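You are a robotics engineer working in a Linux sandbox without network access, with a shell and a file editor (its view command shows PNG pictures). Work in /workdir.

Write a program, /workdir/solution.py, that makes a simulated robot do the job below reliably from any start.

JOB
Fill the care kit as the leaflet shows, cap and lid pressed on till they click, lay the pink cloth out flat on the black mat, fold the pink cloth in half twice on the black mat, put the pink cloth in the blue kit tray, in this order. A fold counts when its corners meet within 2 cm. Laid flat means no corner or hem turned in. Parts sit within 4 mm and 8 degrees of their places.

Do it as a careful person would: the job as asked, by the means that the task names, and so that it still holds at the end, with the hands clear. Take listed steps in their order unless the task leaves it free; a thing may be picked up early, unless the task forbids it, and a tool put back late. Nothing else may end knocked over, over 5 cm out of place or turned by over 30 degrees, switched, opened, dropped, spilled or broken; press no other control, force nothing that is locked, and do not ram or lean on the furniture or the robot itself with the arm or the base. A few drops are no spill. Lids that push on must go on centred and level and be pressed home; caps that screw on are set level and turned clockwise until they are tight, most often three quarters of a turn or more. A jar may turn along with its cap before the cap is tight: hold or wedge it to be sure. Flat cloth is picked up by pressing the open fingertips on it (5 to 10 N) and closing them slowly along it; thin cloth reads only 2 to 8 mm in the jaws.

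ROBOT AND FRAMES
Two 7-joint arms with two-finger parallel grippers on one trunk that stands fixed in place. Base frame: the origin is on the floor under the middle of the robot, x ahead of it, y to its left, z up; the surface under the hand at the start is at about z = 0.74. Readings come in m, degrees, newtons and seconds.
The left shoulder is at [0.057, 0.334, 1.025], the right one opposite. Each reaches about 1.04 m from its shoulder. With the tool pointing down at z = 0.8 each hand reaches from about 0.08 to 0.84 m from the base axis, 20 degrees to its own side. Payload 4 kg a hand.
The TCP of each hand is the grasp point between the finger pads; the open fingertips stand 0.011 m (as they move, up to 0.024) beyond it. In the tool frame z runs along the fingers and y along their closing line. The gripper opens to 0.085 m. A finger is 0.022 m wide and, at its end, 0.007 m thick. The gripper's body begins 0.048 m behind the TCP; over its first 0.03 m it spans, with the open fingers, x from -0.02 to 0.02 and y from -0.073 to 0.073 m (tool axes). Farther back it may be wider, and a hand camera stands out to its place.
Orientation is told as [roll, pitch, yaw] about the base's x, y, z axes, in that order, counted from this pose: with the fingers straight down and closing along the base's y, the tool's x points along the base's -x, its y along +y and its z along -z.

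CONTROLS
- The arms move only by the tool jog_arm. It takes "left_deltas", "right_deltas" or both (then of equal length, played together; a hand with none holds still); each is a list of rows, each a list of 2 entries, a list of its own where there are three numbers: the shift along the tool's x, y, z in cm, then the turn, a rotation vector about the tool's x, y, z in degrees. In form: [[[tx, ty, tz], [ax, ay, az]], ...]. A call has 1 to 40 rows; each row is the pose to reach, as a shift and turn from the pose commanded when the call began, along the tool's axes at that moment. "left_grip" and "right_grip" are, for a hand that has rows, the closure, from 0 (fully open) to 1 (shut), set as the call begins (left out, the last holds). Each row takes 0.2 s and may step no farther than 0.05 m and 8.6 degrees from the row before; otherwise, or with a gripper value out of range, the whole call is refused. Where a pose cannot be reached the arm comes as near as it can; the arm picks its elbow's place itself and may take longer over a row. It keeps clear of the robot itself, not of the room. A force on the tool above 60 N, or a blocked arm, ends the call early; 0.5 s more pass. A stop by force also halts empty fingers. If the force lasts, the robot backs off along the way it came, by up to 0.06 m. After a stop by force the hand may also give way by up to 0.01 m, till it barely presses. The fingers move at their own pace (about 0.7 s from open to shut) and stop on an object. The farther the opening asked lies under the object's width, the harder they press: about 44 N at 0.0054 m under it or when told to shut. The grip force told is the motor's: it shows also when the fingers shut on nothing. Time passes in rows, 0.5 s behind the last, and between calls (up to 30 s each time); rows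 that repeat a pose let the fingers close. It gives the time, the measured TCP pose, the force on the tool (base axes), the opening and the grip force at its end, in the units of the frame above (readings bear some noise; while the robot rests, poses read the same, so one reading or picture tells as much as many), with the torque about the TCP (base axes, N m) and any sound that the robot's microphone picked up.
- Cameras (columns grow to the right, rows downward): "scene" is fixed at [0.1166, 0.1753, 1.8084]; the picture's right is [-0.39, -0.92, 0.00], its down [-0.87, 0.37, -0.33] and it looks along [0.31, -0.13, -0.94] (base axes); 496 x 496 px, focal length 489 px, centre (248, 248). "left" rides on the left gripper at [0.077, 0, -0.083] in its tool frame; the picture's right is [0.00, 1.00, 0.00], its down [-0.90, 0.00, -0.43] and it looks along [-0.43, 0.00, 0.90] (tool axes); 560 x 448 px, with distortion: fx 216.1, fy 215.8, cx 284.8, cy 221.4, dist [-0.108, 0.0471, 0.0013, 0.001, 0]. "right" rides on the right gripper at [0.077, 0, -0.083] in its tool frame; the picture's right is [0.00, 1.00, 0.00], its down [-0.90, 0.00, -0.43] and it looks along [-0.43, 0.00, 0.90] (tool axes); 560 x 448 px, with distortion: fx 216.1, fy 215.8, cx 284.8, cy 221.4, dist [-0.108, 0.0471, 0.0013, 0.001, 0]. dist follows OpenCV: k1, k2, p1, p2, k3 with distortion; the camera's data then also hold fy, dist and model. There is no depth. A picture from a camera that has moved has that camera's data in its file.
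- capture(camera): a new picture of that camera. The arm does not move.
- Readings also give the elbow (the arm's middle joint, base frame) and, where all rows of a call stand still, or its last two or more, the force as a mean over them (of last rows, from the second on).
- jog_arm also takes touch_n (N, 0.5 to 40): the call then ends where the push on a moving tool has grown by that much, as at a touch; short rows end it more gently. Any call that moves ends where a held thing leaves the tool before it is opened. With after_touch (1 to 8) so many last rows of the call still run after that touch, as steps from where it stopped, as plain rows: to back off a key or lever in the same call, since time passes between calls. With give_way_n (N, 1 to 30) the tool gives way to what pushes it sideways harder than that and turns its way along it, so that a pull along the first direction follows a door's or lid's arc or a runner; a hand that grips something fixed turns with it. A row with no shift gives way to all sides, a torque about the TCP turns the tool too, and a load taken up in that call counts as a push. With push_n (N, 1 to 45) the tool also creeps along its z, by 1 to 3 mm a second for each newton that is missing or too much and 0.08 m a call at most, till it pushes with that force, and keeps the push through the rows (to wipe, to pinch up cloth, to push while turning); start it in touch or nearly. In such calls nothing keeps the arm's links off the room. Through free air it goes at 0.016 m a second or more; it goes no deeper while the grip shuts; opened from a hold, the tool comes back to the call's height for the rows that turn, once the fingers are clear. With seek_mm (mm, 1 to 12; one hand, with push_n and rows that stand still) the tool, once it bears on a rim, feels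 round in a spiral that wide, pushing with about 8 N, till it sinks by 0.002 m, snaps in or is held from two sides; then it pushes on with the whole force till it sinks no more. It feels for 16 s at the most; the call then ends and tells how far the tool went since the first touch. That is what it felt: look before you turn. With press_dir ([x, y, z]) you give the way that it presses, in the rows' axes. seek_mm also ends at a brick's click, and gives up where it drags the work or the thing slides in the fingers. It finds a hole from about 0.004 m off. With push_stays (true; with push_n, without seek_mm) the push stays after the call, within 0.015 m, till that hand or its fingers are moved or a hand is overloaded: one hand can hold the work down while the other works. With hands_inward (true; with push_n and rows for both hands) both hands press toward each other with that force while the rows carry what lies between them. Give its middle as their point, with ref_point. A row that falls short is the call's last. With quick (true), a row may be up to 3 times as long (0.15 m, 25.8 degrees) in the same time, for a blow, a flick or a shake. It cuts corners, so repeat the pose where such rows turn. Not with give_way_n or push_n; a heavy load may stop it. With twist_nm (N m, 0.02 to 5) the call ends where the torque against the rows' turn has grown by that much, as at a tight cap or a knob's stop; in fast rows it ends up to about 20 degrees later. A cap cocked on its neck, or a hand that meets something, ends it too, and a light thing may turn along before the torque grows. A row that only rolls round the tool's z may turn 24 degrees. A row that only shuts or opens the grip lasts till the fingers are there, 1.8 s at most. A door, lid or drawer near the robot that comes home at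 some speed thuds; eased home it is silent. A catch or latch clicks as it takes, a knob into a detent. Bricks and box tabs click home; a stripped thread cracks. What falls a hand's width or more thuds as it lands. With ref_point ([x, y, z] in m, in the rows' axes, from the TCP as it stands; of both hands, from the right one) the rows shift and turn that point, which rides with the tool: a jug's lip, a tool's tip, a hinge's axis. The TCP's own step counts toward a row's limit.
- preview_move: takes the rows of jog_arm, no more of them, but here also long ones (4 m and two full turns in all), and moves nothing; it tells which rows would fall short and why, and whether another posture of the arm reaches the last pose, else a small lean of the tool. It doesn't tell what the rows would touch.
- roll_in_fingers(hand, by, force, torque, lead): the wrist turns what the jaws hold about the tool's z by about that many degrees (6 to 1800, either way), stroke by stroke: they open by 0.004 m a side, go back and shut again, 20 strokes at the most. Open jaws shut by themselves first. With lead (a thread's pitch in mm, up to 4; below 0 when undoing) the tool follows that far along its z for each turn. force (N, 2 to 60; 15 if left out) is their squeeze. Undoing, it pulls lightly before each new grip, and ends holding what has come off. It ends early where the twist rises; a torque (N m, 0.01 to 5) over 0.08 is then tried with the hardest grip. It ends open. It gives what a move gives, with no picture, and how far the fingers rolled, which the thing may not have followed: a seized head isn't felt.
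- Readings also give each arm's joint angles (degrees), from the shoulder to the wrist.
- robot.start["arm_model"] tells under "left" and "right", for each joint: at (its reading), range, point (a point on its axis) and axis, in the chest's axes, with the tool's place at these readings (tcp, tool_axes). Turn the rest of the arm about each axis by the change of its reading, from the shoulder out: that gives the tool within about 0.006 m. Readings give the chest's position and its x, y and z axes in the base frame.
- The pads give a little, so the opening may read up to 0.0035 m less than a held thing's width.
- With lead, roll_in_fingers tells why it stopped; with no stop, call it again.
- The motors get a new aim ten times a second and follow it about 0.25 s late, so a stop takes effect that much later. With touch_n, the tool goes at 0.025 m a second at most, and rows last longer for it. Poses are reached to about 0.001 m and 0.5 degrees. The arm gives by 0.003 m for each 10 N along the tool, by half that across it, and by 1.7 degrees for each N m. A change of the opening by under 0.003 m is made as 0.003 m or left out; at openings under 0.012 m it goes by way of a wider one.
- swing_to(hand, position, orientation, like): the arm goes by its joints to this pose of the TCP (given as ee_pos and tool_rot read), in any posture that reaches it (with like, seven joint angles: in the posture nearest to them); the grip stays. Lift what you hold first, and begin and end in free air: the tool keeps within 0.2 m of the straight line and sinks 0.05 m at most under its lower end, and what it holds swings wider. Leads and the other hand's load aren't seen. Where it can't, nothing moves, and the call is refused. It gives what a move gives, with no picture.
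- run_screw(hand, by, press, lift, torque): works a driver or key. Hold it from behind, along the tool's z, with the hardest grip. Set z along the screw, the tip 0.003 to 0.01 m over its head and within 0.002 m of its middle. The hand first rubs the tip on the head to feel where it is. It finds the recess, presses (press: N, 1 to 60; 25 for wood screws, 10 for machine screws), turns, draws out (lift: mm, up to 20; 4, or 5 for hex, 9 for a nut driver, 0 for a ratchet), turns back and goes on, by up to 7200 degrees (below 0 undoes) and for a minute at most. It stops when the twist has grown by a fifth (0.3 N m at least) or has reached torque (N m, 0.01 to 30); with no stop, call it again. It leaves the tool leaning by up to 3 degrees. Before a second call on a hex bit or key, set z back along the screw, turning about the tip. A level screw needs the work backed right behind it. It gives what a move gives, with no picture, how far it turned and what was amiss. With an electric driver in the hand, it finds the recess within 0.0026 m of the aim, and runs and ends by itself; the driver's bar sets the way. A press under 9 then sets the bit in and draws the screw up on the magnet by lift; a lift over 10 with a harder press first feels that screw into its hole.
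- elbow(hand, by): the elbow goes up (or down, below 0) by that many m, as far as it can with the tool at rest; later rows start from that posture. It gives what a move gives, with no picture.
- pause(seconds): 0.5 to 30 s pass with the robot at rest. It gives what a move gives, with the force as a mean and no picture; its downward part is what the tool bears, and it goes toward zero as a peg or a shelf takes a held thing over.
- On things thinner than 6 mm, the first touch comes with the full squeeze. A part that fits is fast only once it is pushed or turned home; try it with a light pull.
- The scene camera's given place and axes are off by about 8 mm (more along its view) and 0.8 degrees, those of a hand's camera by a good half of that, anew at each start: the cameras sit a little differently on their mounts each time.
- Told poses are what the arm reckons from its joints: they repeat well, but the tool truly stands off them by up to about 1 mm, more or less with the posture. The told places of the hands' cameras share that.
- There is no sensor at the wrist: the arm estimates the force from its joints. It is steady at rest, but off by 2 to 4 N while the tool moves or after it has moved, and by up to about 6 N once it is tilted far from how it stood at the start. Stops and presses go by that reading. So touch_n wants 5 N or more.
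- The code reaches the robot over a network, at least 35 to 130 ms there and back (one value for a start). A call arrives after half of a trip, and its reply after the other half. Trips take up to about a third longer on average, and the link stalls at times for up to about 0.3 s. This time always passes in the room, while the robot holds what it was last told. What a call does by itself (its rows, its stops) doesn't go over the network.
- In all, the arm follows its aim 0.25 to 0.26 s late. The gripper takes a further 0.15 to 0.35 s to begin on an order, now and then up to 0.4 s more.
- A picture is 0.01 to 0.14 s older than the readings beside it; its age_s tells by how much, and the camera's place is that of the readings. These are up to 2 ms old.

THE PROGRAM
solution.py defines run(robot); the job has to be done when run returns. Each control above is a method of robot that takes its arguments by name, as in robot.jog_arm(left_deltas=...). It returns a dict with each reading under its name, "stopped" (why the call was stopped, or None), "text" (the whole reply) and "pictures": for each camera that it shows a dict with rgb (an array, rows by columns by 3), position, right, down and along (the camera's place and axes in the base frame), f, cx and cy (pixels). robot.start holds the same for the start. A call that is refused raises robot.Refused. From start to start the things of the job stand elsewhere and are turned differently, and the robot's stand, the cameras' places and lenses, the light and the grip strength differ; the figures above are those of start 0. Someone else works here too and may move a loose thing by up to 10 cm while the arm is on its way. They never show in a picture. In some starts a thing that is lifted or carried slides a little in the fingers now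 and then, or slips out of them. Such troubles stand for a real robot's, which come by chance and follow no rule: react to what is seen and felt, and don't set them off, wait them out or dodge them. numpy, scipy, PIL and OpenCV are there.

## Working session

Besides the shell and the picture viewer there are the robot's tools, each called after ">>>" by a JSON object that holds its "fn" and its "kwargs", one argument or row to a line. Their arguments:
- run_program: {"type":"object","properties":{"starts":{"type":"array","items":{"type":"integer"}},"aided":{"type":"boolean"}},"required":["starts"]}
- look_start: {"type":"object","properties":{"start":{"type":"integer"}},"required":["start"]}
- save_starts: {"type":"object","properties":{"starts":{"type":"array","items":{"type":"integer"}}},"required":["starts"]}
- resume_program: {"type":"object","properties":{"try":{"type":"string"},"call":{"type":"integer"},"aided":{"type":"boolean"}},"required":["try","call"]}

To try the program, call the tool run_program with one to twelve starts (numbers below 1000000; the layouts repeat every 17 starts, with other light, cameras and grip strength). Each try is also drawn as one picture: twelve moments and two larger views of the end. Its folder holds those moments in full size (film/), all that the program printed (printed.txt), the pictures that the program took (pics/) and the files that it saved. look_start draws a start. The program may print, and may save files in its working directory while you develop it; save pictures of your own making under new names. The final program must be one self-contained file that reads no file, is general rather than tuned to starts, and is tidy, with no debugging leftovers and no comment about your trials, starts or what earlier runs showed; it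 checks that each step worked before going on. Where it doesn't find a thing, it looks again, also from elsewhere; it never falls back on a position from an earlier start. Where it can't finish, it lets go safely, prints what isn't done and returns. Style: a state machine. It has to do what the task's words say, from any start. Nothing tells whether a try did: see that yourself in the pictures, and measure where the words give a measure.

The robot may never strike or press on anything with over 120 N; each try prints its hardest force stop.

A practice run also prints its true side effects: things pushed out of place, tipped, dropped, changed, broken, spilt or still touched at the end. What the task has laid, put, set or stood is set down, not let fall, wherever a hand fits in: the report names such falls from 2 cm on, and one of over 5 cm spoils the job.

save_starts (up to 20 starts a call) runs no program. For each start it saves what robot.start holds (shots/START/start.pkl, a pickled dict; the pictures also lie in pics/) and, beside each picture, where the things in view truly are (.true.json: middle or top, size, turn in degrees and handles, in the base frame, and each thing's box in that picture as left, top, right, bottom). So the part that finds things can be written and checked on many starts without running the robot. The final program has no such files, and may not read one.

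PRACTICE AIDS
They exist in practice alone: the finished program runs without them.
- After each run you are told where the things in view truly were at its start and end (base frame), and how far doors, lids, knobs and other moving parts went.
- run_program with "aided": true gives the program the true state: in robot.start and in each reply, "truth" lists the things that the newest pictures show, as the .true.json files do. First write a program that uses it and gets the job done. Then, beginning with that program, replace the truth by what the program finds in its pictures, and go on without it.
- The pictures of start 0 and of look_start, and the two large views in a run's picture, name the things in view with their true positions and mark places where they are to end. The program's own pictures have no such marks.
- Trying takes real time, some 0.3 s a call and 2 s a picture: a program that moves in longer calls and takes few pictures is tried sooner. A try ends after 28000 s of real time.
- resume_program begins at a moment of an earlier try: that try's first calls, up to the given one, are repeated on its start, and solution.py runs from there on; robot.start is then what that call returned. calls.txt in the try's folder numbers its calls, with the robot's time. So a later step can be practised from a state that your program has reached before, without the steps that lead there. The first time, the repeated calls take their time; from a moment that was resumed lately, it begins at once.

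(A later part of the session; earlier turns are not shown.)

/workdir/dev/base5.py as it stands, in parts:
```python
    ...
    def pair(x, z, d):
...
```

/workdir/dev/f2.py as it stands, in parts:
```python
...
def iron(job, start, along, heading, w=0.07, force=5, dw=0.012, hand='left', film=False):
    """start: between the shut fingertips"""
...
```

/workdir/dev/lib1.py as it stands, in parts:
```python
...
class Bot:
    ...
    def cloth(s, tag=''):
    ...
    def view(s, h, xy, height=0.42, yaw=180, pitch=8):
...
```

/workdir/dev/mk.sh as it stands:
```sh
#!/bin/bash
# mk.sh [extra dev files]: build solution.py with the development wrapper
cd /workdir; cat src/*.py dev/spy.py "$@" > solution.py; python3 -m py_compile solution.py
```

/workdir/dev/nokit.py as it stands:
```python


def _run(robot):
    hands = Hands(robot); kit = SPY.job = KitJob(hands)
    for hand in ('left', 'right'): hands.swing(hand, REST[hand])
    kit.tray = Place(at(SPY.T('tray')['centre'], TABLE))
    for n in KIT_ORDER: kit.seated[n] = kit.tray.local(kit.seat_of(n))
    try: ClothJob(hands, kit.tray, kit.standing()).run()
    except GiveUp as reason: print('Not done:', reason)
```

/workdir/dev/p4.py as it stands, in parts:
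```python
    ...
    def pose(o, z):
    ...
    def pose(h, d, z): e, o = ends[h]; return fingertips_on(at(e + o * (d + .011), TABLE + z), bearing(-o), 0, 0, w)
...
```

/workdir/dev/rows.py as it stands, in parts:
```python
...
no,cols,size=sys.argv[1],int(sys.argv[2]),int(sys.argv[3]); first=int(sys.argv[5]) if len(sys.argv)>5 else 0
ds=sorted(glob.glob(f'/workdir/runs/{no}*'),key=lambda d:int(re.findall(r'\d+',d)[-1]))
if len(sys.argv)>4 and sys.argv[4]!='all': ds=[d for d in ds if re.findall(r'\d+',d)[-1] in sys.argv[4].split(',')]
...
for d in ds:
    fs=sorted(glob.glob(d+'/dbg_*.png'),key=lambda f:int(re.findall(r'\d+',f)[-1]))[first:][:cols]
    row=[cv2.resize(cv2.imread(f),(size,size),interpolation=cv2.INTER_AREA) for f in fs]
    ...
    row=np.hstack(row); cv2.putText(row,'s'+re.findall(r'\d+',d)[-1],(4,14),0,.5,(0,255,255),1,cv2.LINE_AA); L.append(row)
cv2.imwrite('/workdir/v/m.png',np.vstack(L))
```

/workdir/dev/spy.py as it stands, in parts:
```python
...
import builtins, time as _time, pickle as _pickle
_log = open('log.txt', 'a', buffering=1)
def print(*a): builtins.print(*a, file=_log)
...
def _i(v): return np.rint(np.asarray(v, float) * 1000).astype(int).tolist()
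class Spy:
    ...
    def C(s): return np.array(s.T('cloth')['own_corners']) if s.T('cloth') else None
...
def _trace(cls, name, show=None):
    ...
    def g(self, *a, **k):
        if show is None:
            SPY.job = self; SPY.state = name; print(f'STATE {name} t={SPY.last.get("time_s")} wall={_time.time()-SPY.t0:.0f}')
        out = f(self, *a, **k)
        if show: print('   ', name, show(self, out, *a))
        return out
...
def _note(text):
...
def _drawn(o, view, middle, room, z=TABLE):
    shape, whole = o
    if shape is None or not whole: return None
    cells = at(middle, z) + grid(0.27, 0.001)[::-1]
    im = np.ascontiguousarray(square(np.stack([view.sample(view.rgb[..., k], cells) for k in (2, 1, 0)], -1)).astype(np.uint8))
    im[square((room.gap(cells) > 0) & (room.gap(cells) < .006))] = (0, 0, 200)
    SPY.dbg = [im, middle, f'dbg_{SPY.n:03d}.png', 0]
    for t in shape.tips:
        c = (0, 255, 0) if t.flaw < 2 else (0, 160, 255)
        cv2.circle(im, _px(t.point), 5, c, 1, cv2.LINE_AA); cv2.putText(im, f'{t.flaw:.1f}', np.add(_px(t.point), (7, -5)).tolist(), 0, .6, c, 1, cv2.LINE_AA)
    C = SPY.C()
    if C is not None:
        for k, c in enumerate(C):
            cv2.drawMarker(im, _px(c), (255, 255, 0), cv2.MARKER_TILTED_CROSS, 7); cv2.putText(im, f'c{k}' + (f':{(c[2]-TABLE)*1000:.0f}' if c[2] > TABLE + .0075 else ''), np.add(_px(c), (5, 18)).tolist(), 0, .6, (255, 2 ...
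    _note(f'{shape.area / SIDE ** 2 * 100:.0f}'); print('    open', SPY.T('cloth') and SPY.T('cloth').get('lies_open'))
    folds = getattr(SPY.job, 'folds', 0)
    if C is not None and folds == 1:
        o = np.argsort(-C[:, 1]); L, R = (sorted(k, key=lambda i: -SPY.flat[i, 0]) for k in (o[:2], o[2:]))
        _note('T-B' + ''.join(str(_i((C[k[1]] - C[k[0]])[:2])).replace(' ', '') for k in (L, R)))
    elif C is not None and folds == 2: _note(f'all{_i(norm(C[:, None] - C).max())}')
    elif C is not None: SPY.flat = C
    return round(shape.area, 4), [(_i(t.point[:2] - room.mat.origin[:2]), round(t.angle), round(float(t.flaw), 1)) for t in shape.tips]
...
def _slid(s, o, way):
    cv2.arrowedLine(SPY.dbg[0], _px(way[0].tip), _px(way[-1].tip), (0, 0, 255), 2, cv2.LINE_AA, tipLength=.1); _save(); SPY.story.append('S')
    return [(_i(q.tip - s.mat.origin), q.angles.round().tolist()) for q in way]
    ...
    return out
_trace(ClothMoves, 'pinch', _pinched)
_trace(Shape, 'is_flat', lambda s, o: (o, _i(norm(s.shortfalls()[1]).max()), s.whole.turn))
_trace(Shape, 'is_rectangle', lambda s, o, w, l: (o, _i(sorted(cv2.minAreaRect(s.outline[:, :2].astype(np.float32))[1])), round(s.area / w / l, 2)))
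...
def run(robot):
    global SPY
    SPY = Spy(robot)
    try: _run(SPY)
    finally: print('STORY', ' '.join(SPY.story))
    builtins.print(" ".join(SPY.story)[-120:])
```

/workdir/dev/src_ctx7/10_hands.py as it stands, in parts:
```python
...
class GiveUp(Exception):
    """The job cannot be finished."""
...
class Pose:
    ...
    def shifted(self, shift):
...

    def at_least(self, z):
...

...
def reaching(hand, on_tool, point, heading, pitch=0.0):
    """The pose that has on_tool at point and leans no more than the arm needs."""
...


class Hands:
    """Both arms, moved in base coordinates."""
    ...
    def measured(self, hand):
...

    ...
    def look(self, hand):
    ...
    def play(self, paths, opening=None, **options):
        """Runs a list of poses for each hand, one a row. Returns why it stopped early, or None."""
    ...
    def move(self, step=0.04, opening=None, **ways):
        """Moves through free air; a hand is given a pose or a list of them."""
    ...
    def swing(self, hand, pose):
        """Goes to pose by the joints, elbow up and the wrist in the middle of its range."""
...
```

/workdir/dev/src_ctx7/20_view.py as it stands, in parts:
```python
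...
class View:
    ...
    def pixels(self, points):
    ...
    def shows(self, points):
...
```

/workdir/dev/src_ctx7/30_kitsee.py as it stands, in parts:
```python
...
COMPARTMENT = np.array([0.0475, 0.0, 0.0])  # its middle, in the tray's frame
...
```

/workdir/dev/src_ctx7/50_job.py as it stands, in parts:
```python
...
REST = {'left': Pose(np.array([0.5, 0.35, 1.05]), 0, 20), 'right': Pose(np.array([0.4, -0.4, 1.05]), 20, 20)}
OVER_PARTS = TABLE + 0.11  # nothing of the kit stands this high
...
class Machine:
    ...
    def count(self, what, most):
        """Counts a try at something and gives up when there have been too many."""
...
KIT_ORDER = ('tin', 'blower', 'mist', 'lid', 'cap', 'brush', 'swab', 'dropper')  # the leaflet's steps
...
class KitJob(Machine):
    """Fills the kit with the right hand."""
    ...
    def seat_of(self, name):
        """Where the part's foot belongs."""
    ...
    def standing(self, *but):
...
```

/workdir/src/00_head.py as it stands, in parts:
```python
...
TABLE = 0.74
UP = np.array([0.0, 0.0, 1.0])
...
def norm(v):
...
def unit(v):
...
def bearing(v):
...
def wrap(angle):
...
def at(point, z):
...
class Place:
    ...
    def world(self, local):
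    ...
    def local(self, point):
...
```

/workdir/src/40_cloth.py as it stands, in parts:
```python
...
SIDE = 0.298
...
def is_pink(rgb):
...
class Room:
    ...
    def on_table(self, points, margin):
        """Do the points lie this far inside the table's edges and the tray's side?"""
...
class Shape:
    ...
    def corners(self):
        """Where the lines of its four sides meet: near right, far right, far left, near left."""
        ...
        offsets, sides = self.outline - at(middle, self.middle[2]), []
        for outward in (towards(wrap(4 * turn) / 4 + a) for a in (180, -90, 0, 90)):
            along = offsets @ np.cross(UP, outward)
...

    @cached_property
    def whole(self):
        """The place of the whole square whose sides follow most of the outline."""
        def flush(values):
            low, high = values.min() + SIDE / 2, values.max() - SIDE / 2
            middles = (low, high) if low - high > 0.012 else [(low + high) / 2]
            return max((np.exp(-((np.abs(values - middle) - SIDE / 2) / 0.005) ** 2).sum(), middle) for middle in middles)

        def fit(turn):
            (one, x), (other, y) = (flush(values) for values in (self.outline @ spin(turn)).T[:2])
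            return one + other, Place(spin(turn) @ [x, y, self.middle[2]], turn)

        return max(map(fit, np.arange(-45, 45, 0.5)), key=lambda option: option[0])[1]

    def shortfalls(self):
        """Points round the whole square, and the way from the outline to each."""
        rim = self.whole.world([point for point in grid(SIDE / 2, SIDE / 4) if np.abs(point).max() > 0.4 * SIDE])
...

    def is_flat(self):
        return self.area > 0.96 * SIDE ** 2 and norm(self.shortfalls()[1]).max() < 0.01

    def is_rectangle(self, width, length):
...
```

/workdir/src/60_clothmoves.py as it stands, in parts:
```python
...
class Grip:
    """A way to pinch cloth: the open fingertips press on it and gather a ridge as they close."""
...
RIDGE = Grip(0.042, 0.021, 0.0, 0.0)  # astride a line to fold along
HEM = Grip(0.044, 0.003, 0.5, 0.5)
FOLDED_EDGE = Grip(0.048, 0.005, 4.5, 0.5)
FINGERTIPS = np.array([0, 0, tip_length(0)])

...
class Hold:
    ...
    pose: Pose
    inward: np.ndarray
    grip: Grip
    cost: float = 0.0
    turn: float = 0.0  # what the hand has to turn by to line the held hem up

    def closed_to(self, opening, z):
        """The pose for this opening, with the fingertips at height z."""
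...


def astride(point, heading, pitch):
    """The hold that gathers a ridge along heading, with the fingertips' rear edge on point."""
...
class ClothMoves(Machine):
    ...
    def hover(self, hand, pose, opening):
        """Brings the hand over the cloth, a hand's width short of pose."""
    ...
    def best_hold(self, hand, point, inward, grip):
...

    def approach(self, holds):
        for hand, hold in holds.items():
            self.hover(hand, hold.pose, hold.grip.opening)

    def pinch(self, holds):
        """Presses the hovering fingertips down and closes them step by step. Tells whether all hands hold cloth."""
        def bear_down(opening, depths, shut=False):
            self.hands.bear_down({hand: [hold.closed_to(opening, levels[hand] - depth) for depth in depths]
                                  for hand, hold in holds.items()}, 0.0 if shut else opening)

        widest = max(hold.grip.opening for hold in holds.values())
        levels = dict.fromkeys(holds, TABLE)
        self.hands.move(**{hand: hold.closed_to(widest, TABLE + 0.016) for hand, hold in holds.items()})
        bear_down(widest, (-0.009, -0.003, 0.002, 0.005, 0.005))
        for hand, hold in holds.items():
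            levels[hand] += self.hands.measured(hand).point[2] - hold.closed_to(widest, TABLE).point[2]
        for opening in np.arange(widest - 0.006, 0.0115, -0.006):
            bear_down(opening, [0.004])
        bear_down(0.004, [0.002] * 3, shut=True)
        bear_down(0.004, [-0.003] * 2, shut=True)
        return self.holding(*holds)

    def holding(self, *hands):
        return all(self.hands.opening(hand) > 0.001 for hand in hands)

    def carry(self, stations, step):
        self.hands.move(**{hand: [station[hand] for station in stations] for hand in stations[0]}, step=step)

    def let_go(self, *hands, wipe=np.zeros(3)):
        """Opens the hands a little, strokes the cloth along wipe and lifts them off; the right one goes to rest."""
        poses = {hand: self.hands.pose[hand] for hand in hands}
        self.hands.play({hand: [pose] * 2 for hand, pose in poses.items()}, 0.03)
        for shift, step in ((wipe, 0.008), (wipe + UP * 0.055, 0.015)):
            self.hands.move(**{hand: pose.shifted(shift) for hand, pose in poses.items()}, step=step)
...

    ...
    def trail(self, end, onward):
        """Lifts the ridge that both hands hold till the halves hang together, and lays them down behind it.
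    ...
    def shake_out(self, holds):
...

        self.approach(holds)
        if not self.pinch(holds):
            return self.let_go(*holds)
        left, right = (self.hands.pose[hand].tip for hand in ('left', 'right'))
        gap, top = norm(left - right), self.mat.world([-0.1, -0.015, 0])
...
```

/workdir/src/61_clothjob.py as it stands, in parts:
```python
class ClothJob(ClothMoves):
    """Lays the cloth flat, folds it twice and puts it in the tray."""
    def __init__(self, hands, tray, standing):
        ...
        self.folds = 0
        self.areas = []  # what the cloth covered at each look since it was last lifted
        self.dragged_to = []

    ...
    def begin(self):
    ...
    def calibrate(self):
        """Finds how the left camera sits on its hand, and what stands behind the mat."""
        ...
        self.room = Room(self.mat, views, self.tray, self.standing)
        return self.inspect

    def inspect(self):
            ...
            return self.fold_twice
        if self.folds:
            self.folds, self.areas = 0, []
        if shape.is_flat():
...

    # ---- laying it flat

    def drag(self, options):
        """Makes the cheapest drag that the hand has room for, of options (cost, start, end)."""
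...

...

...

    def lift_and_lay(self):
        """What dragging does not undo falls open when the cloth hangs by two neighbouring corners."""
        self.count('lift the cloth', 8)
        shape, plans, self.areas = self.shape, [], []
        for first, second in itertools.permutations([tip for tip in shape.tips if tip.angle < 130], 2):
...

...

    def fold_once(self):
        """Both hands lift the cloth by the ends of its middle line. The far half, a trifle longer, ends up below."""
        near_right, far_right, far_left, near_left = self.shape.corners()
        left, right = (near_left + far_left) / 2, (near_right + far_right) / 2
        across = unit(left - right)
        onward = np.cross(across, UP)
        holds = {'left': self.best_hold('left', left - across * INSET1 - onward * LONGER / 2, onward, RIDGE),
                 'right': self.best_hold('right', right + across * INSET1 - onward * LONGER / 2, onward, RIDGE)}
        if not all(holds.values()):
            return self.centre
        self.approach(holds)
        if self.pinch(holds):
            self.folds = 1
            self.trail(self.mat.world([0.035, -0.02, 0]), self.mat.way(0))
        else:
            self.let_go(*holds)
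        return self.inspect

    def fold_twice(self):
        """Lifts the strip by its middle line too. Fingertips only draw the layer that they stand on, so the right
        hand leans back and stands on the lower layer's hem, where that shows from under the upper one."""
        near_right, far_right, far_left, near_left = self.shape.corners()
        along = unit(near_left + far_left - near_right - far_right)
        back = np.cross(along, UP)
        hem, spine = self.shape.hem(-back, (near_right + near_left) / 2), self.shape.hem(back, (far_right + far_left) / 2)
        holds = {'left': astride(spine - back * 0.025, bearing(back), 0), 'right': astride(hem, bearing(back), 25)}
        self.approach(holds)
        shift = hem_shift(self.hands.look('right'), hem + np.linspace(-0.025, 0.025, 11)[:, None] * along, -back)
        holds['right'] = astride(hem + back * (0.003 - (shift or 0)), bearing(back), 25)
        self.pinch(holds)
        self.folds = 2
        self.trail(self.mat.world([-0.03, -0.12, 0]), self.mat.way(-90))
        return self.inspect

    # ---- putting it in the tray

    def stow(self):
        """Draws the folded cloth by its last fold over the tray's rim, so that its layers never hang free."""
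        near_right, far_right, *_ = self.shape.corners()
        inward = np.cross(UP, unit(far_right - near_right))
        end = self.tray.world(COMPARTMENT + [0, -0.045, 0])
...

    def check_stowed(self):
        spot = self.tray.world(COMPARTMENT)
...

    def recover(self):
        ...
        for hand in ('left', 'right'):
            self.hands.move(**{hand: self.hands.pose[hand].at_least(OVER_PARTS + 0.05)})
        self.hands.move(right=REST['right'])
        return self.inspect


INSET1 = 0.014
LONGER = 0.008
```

```bash
cd /workdir && cp -r src dev/src_ctx9a && python3 - <<'E'
import re
def sub(f, a, b):
    s=open(f).read(); assert s.count(a)==1,(f,a,s.count(a)); open(f,'w').write(s.replace(a,b))
M='src/60_clothmoves.py'; J='src/61_clothjob.py'; C='src/40_cloth.py'
s=open(M).read()
a=s.index('    def approach(self, holds):'); b=s.index('    def holding(self, *hands):')
s=s[:a]+'''    def approach(self, holds):
        """Brings the hands over their holds. Tells whether the cloth still lies where it was seen."""
        for hand, hold in holds.items():
            self.hover(hand, hold.pose, hold.grip.opening)
        return self.shape.lies_in(self.hands.look(hand))

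    def bear_down(self, holds, opening, depths, shut=False):
        self.hands.bear_down({hand: [hold.closed_to(opening, hold.level - depth) for depth in depths]
                              for hand, hold in holds.items()}, 0.0 if shut else opening)

    def land(self, holds):
        """Presses the hovering fingertips on the cloth. Returns the holds with the heights that they met it at."""
        opening = max(hold.grip.opening for hold in holds.values())
        self.hands.move(**{hand: hold.closed_to(opening, TABLE + 0.016) for hand, hold in holds.items()})
        self.bear_down(holds, opening, (-0.009, -0.003, 0.002, 0.005, 0.005))
        return {hand: replace(hold, level=TABLE + (self.hands.measured(hand).point - hold.closed_to(opening, TABLE).point)[2])
                for hand, hold in holds.items()}

    def gather(self, holds):
        """Closes the landed fingers step by step. Tells whether all hands hold cloth."""
        for opening in np.arange(max(hold.grip.opening for hold in holds.values()) - 0.006, 0.0115, -0.006):
            self.bear_down(holds, opening, [0.004])
        self.bear_down(holds, 0.004, [0.002] * 3, shut=True)
        self.bear_down(holds, 0.004, [-0.003] * 2, shut=True)
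        return self.holding(*holds)

    def spread(self, holds):
        """Undoes a pinch: the fingertips stroke the ridge flat as they open."""
        for opening in (0.014, 0.026, 0.038):
            self.bear_down(holds, opening, [0.001])
        self.let_go(*holds)

'''+s[b:]
s=s.replace("""    turn: float = 0.0  # what the hand has to turn by to line the held hem up
""","""    turn: float = 0.0  # what the hand has to turn by to line the held hem up
    level: float = TABLE  # the height of the fingertips when they bear on the cloth
""")
s=s.replace("""        self.approach(holds)
        if not self.pinch(holds):
            return self.let_go(*holds)
""","""        if not self.approach(holds) or not self.gather(self.land(holds)):
            return self.let_go(*holds)
""")
s=s.replace("self.hands.play({hand: [pose] * 2 for hand, pose in poses.items()}, 0.03)","self.hands.play({hand: [pose] * 2 for hand, pose in poses.items()}, max(0.03, *map(self.hands.opening, hands)))")
s=s.replace("FOLDED_EDGE = Grip(0.048, 0.005, 4.5, 0.5)\n","")
open(M,'w').write(s)

sub(C,'''    def is_flat(self):
        return self.area > 0.96 * SIDE ** 2 and norm(self.shortfalls()[1]).max() < 0.01
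''','''    @cached_property
    def lack(self):
        """By how much the outline falls short of the whole square, where it does most."""
        return norm(self.shortfalls()[1]).max()

    def is_flat(self, slack):
        return self.area > 0.955 * SIDE ** 2 and self.lack < slack

    def lies_in(self, view):
        """Does the view show the cloth's edges where they were?"""
        inward = np.cross(UP, unit(np.roll(self.outline, -5, 0) - np.roll(self.outline, 5, 0)))
        inside, outside = self.outline + 0.008 * inward, self.outline - 0.008 * inward
        fits = is_pink(view.rgb[view.pixels(inside)]) & ~is_pink(view.rgb[view.pixels(outside)])
        shown = view.shows(inside) & view.shows(outside)
        return fits[shown].sum() > 0.7 * shown.sum()
''')

s=open(J).read()
s=s.replace("self.areas = []  # what the cloth covered at each look since it was last lifted","self.least_lack, self.stalled = math.inf, 0  # the flattest that it has lain, and how many looks ago")
a=s.index("        if self.folds:\n            self.folds, self.areas"); b=s.index("    # ---- laying it flat")
s=s[:a]+'''        if self.folds or shape.lack < self.least_lack - 0.006:
            self.folds, self.least_lack, self.stalled = 0, shape.lack, 0
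        else:
            self.stalled += 1
        if shape.is_flat(0.01 if self.stalled < 3 else 0.02):
            return self.fold_once if on_mat and abs(shape.whole.turn) < 15 else self.centre
        if self.stalled >= 8:
            return self.lift_and_lay
        if shape.area < 0.052:
            return self.draw_out
        if self.stalled in (2, 5) and shape.lack < 0.04:
            return self.iron
        return self.centre if self.stalled == 3 else self.smooth

'''+s[b:]
s=s.replace('''    def lift_and_lay(self):''','''    def iron(self):
        """What does not roll out may be curled up: strokes it down toward its place."""
        rim, gaps = self.shape.shortfalls()
        point, gap = max(zip(rim, gaps), key=lambda pair: norm(pair[1]))
        start = point - gap - 0.016 * unit(gap)
        ends = [start + length * unit(gap) for length in (0.06, 0.04, 0.02)]
        return self.drag([(-norm(end - start), start, end) for end in ends if self.room.on_table(end, 0.012)], self.centre)

    def lift_and_lay(self):''')
s=s.replace("def drag(self, options):","def drag(self, options, otherwise=None):").replace("""                return self.inspect
        return self.lift_and_lay""","""                return self.inspect
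        return otherwise or self.lift_and_lay""")
s=s.replace("shape, plans, self.areas = self.shape, [], []","shape, plans, self.least_lack = self.shape, [], math.inf")
a=s.index("    def fold_once(self):"); b=s.index("    def check_stowed(self):")
s=s[:a]+'''    def fold_once(self):
        """Both hands lift the cloth by the ends of its middle line, so that the halves hang equally long."""
        near_right, far_right, far_left, near_left = self.shape.corners()
        left, right = (near_left + far_left) / 2, (near_right + far_right) / 2
        across = unit(left - right)
        onward = np.cross(across, UP)
        holds = {'left': self.best_hold('left', left - across * 0.014, onward, RIDGE),
                 'right': self.best_hold('right', right + across * 0.014, onward, RIDGE)}
        if not all(holds.values()):
            return self.centre
        if not self.approach(holds):
            self.let_go(*holds)
        elif self.gather(holds := self.land(holds)):
            self.folds = 1
            self.trail(self.mat.world([0.035, -0.03, 0]), self.mat.way(0))
        else:
            self.spread(holds)
        return self.inspect

    def fold_twice(self):
        """Lifts the strip by its middle line too. Fingertips only draw the layer that they stand on, so the left hand
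        slides the upper layer back a little, and the right one leans and stands on the hem that this lays bare."""
        near_right, far_right, far_left, near_left = self.shape.corners()
        along = unit(near_left + far_left - near_right - far_right)
        back = np.cross(along, UP)
        hem, spine = self.shape.hem(-back, (near_right + near_left) / 2), self.shape.hem(back, (far_right + far_left) / 2)
        holds = {'left': astride(spine - back * (0.028 + PULL), bearing(back), 0), 'right': astride(hem, bearing(back), 25)}
        if not self.approach(holds):
            self.let_go(*holds)
            return self.inspect
        left = self.land({'left': holds['left']})['left']
        for _ in range(2):
            left = replace(left, pose=left.pose.shifted(back * PULL / 2))
            self.bear_down({'left': left}, RIDGE.opening, [0.004])
        shift = hem_shift(self.hands.look('right'), hem + np.linspace(-0.025, 0.025, 11)[:, None] * along, -back)
        holds = {'left': left, **self.land({'right': astride(hem + back * (INSIDE - (shift or 0)), bearing(back), 25)})}
        if self.gather(holds):
            self.folds = 2
            self.trail(self.mat.world([0.01, -0.125, 0]), self.mat.way(-90))
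        else:
            self.spread(holds)
        return self.inspect

    # ---- putting it in the tray

    def stow(self):
        """Draws the folded cloth by its last fold over the tray's rim, so that its layers never hang free."""
        near_right, far_right, *_ = self.shape.corners()
        along = unit(far_right - near_right)
        inward = np.cross(UP, along)
        end = self.tray.world(COMPARTMENT + [0, -0.068, 0])
        spine = self.shape.hem(-inward, (near_right + far_right) / 2)
        holds = {'right': self.best_hold('right', spine + inward * 0.013, along, RIDGE)}
        self.hands.move(left=REST['left'])
        self.approach(holds)
        holds = self.land(holds)
        self.gather(holds)
        start, hold = self.hands.pose['right'].tip, holds['right']
        heading = hold.pose.heading + wrap(self.tray.turn - bearing(along))
        way = [at(start - inward * 0.02, TABLE + 0.025), end + [0, 0.2, 0.04], end + [0, 0.02, 0.04], end + UP * 0.016]
        self.hands.move(right=[reaching('right', FINGERTIPS, point, heading) for point in way], step=0.015)
        self.spread({'right': replace(hold, pose=self.hands.pose['right'], level=hold.level + 0.004)})
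        return self.check_stowed

'''+s[b:]
s=s.replace("""            self.hands.move(**{hand: self.hands.pose[hand].at_least(OVER_PARTS + 0.05)})
        self.hands.move(right=REST['right'])
""","""            self.hands.move(**{hand: self.hands.pose[hand].at_least(OVER_PARTS + 0.05)})
        for hand in ('right', 'left'):
            self.hands.swing(hand, REST[hand])
""")
s=s.replace("INSET1 = 0.014\nLONGER = 0.008\n","PULL = 0.01\nINSIDE = 0.003\n")
open(J,'w').write(s)

S='dev/spy.py'
sub(S,"_trace(ClothMoves, 'pinch', _pinched)","_trace(ClothMoves, 'gather', _pinched)\n_trace(Shape, 'lies_in', lambda s, o, v: o or _note('MOVED'))")
sub(S,"_trace(Shape, 'is_flat', lambda s, o: (o, _i(norm(s.shortfalls()[1]).max()), s.whole.turn))","_trace(Shape, 'is_flat', lambda s, o, sl: (o, _i(s.lack), s.whole.turn))")
sub(S,"SPY.story.append('S')","SPY.story.append({'smooth': 'S', 'draw_out': 'D', 'centre': 'C', 'iron': 'I'}.get(SPY.state, '?'))")
sub(S,"            out = f(self, *a, **k)\n" if False else "        out = f(self, *a, **k)\n","            if SPY.last.get('time_s', 0) > CAP and name in ('inspect', 'survey', 'pick'): raise GiveUp('CAP')\n        out = f(self, *a, **k)\n")
sub(S,"_log = open(","CAP = 1e9\ncv2.utils.logging.setLogLevel(cv2.utils.logging.LOG_LEVEL_ERROR)\n_log = open(")
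sub(S,"_note(f'all{_i(norm(C[:, None] - C).max())}')","_note(f'all{_i(norm(C[:, None] - C).max())}'); _note(''.join(str(_i((C[k] - C[np.argmax(SPY.flat @ [1, -1, 0])])[:2])).replace(' ', '') for k in np.argsort(-SPY.flat @ [2, -1, 0])[1:]))")
sub(S,'builtins.print(" ".join(SPY.story)[-120:])','pass')
open('dev/nokit.py','w').write('''

def _run(robot):
    hands = Hands(robot); kit = SPY.job = KitJob(hands)
    kit.begin(); kit.calibrate()
    for n in KIT_ORDER: kit.seated[n] = kit.tray.local(kit.seat_of(n))
    try: ClothJob(hands, kit.tray, kit.standing()).run()
    except GiveUp as reason: print('Not done:', reason)
''')
open('dev/e30.py','w').write('''CAP = 350
_inspect0 = ClothJob.inspect
def _inspect(self):
    folds = self.folds; state = _inspect0(self)
    if folds and not self.folds: _note('REJECTED'); return self.fold_twice if folds == 1 else None
    return state
ClothJob.inspect = _inspect
_hs = hem_shift
def hem_shift(view, points, outward):
    cv2.imwrite(f'hem_{SPY.n:03d}.png', view.rgb[..., ::-1].astype(np.uint8)); return _hs(view, points, outward)
''')
E
python3 -c "import cv2; cv2.utils.logging.setLogLevel(cv2.utils.logging.LOG_LEVEL_ERROR)"; dev/mk.sh dev/nokit.py dev/e30.py; grep -n COMPARTMENT src/30_kitsee.py
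```

```text
9:COMPARTMENT = np.array([0.0475, 0.0, 0.0])  # its middle, in the tray's frame
33:    places = [Place(at(middle, TABLE) - COMPARTMENT[0] * towards(a), wrap(a)) for a in turn + np.arange(4) * 90]
Traceback (most recent call last):
  File "<string>", line 1, in <module>
    import cv2; cv2.utils.logging.setLogLevel(cv2.utils.logging.LOG_LEVEL_ERROR)
                ^^^^^^^^^^^^^^^^^
AttributeError: module 'cv2.utils' has no attribute 'logging'
```

```bash
cd /workdir && sed -i '/setLogLevel/d' dev/spy.py && dev/mk.sh dev/nokit.py dev/e30.py && cat > dev/last.py <<'E'
"""last.py RUN count size [starts]: the last top views of each start, one column a start"""
import sys,glob,re,cv2,numpy as np
no,n,size=sys.argv[1],int(sys.argv[2]),int(sys.argv[3])
ds=sorted(glob.glob(f'/workdir/runs/{no}*'),key=lambda d:int(re.findall(r'\d+',d)[-1]))
if len(sys.argv)>4: ds=[d for d in ds if re.findall(r'\d+',d)[-1] in sys.argv[4].split(',')]
L=[]
for d in ds:
    fs=sorted(glob.glob(d+'/dbg_*.png'),key=lambda f:int(re.findall(r'\d+',f)[-1]))[-n:]
    col=[cv2.resize(cv2.imread(f),(size,size),interpolation=cv2.INTER_AREA) for f in fs]
    while len(col)<n: col.append(np.zeros((size,size,3),np.uint8))
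    col=np.vstack(col); cv2.putText(col,'s'+re.findall(r'\d+',d)[-1],(4,14),0,.5,(0,255,255),1,cv2.LINE_AA); L.append(col)
cv2.imwrite('/workdir/v/m.png',np.hstack(L))
E
python3 -c "
import ast,sys
src=open('/workdir/solution.py').read(); ast.parse(src); print('ok')"; python3 -m pyflakes solution.py 2>&1 | head -5
```

```text
ok
python3.13: No module named pyflakes
```

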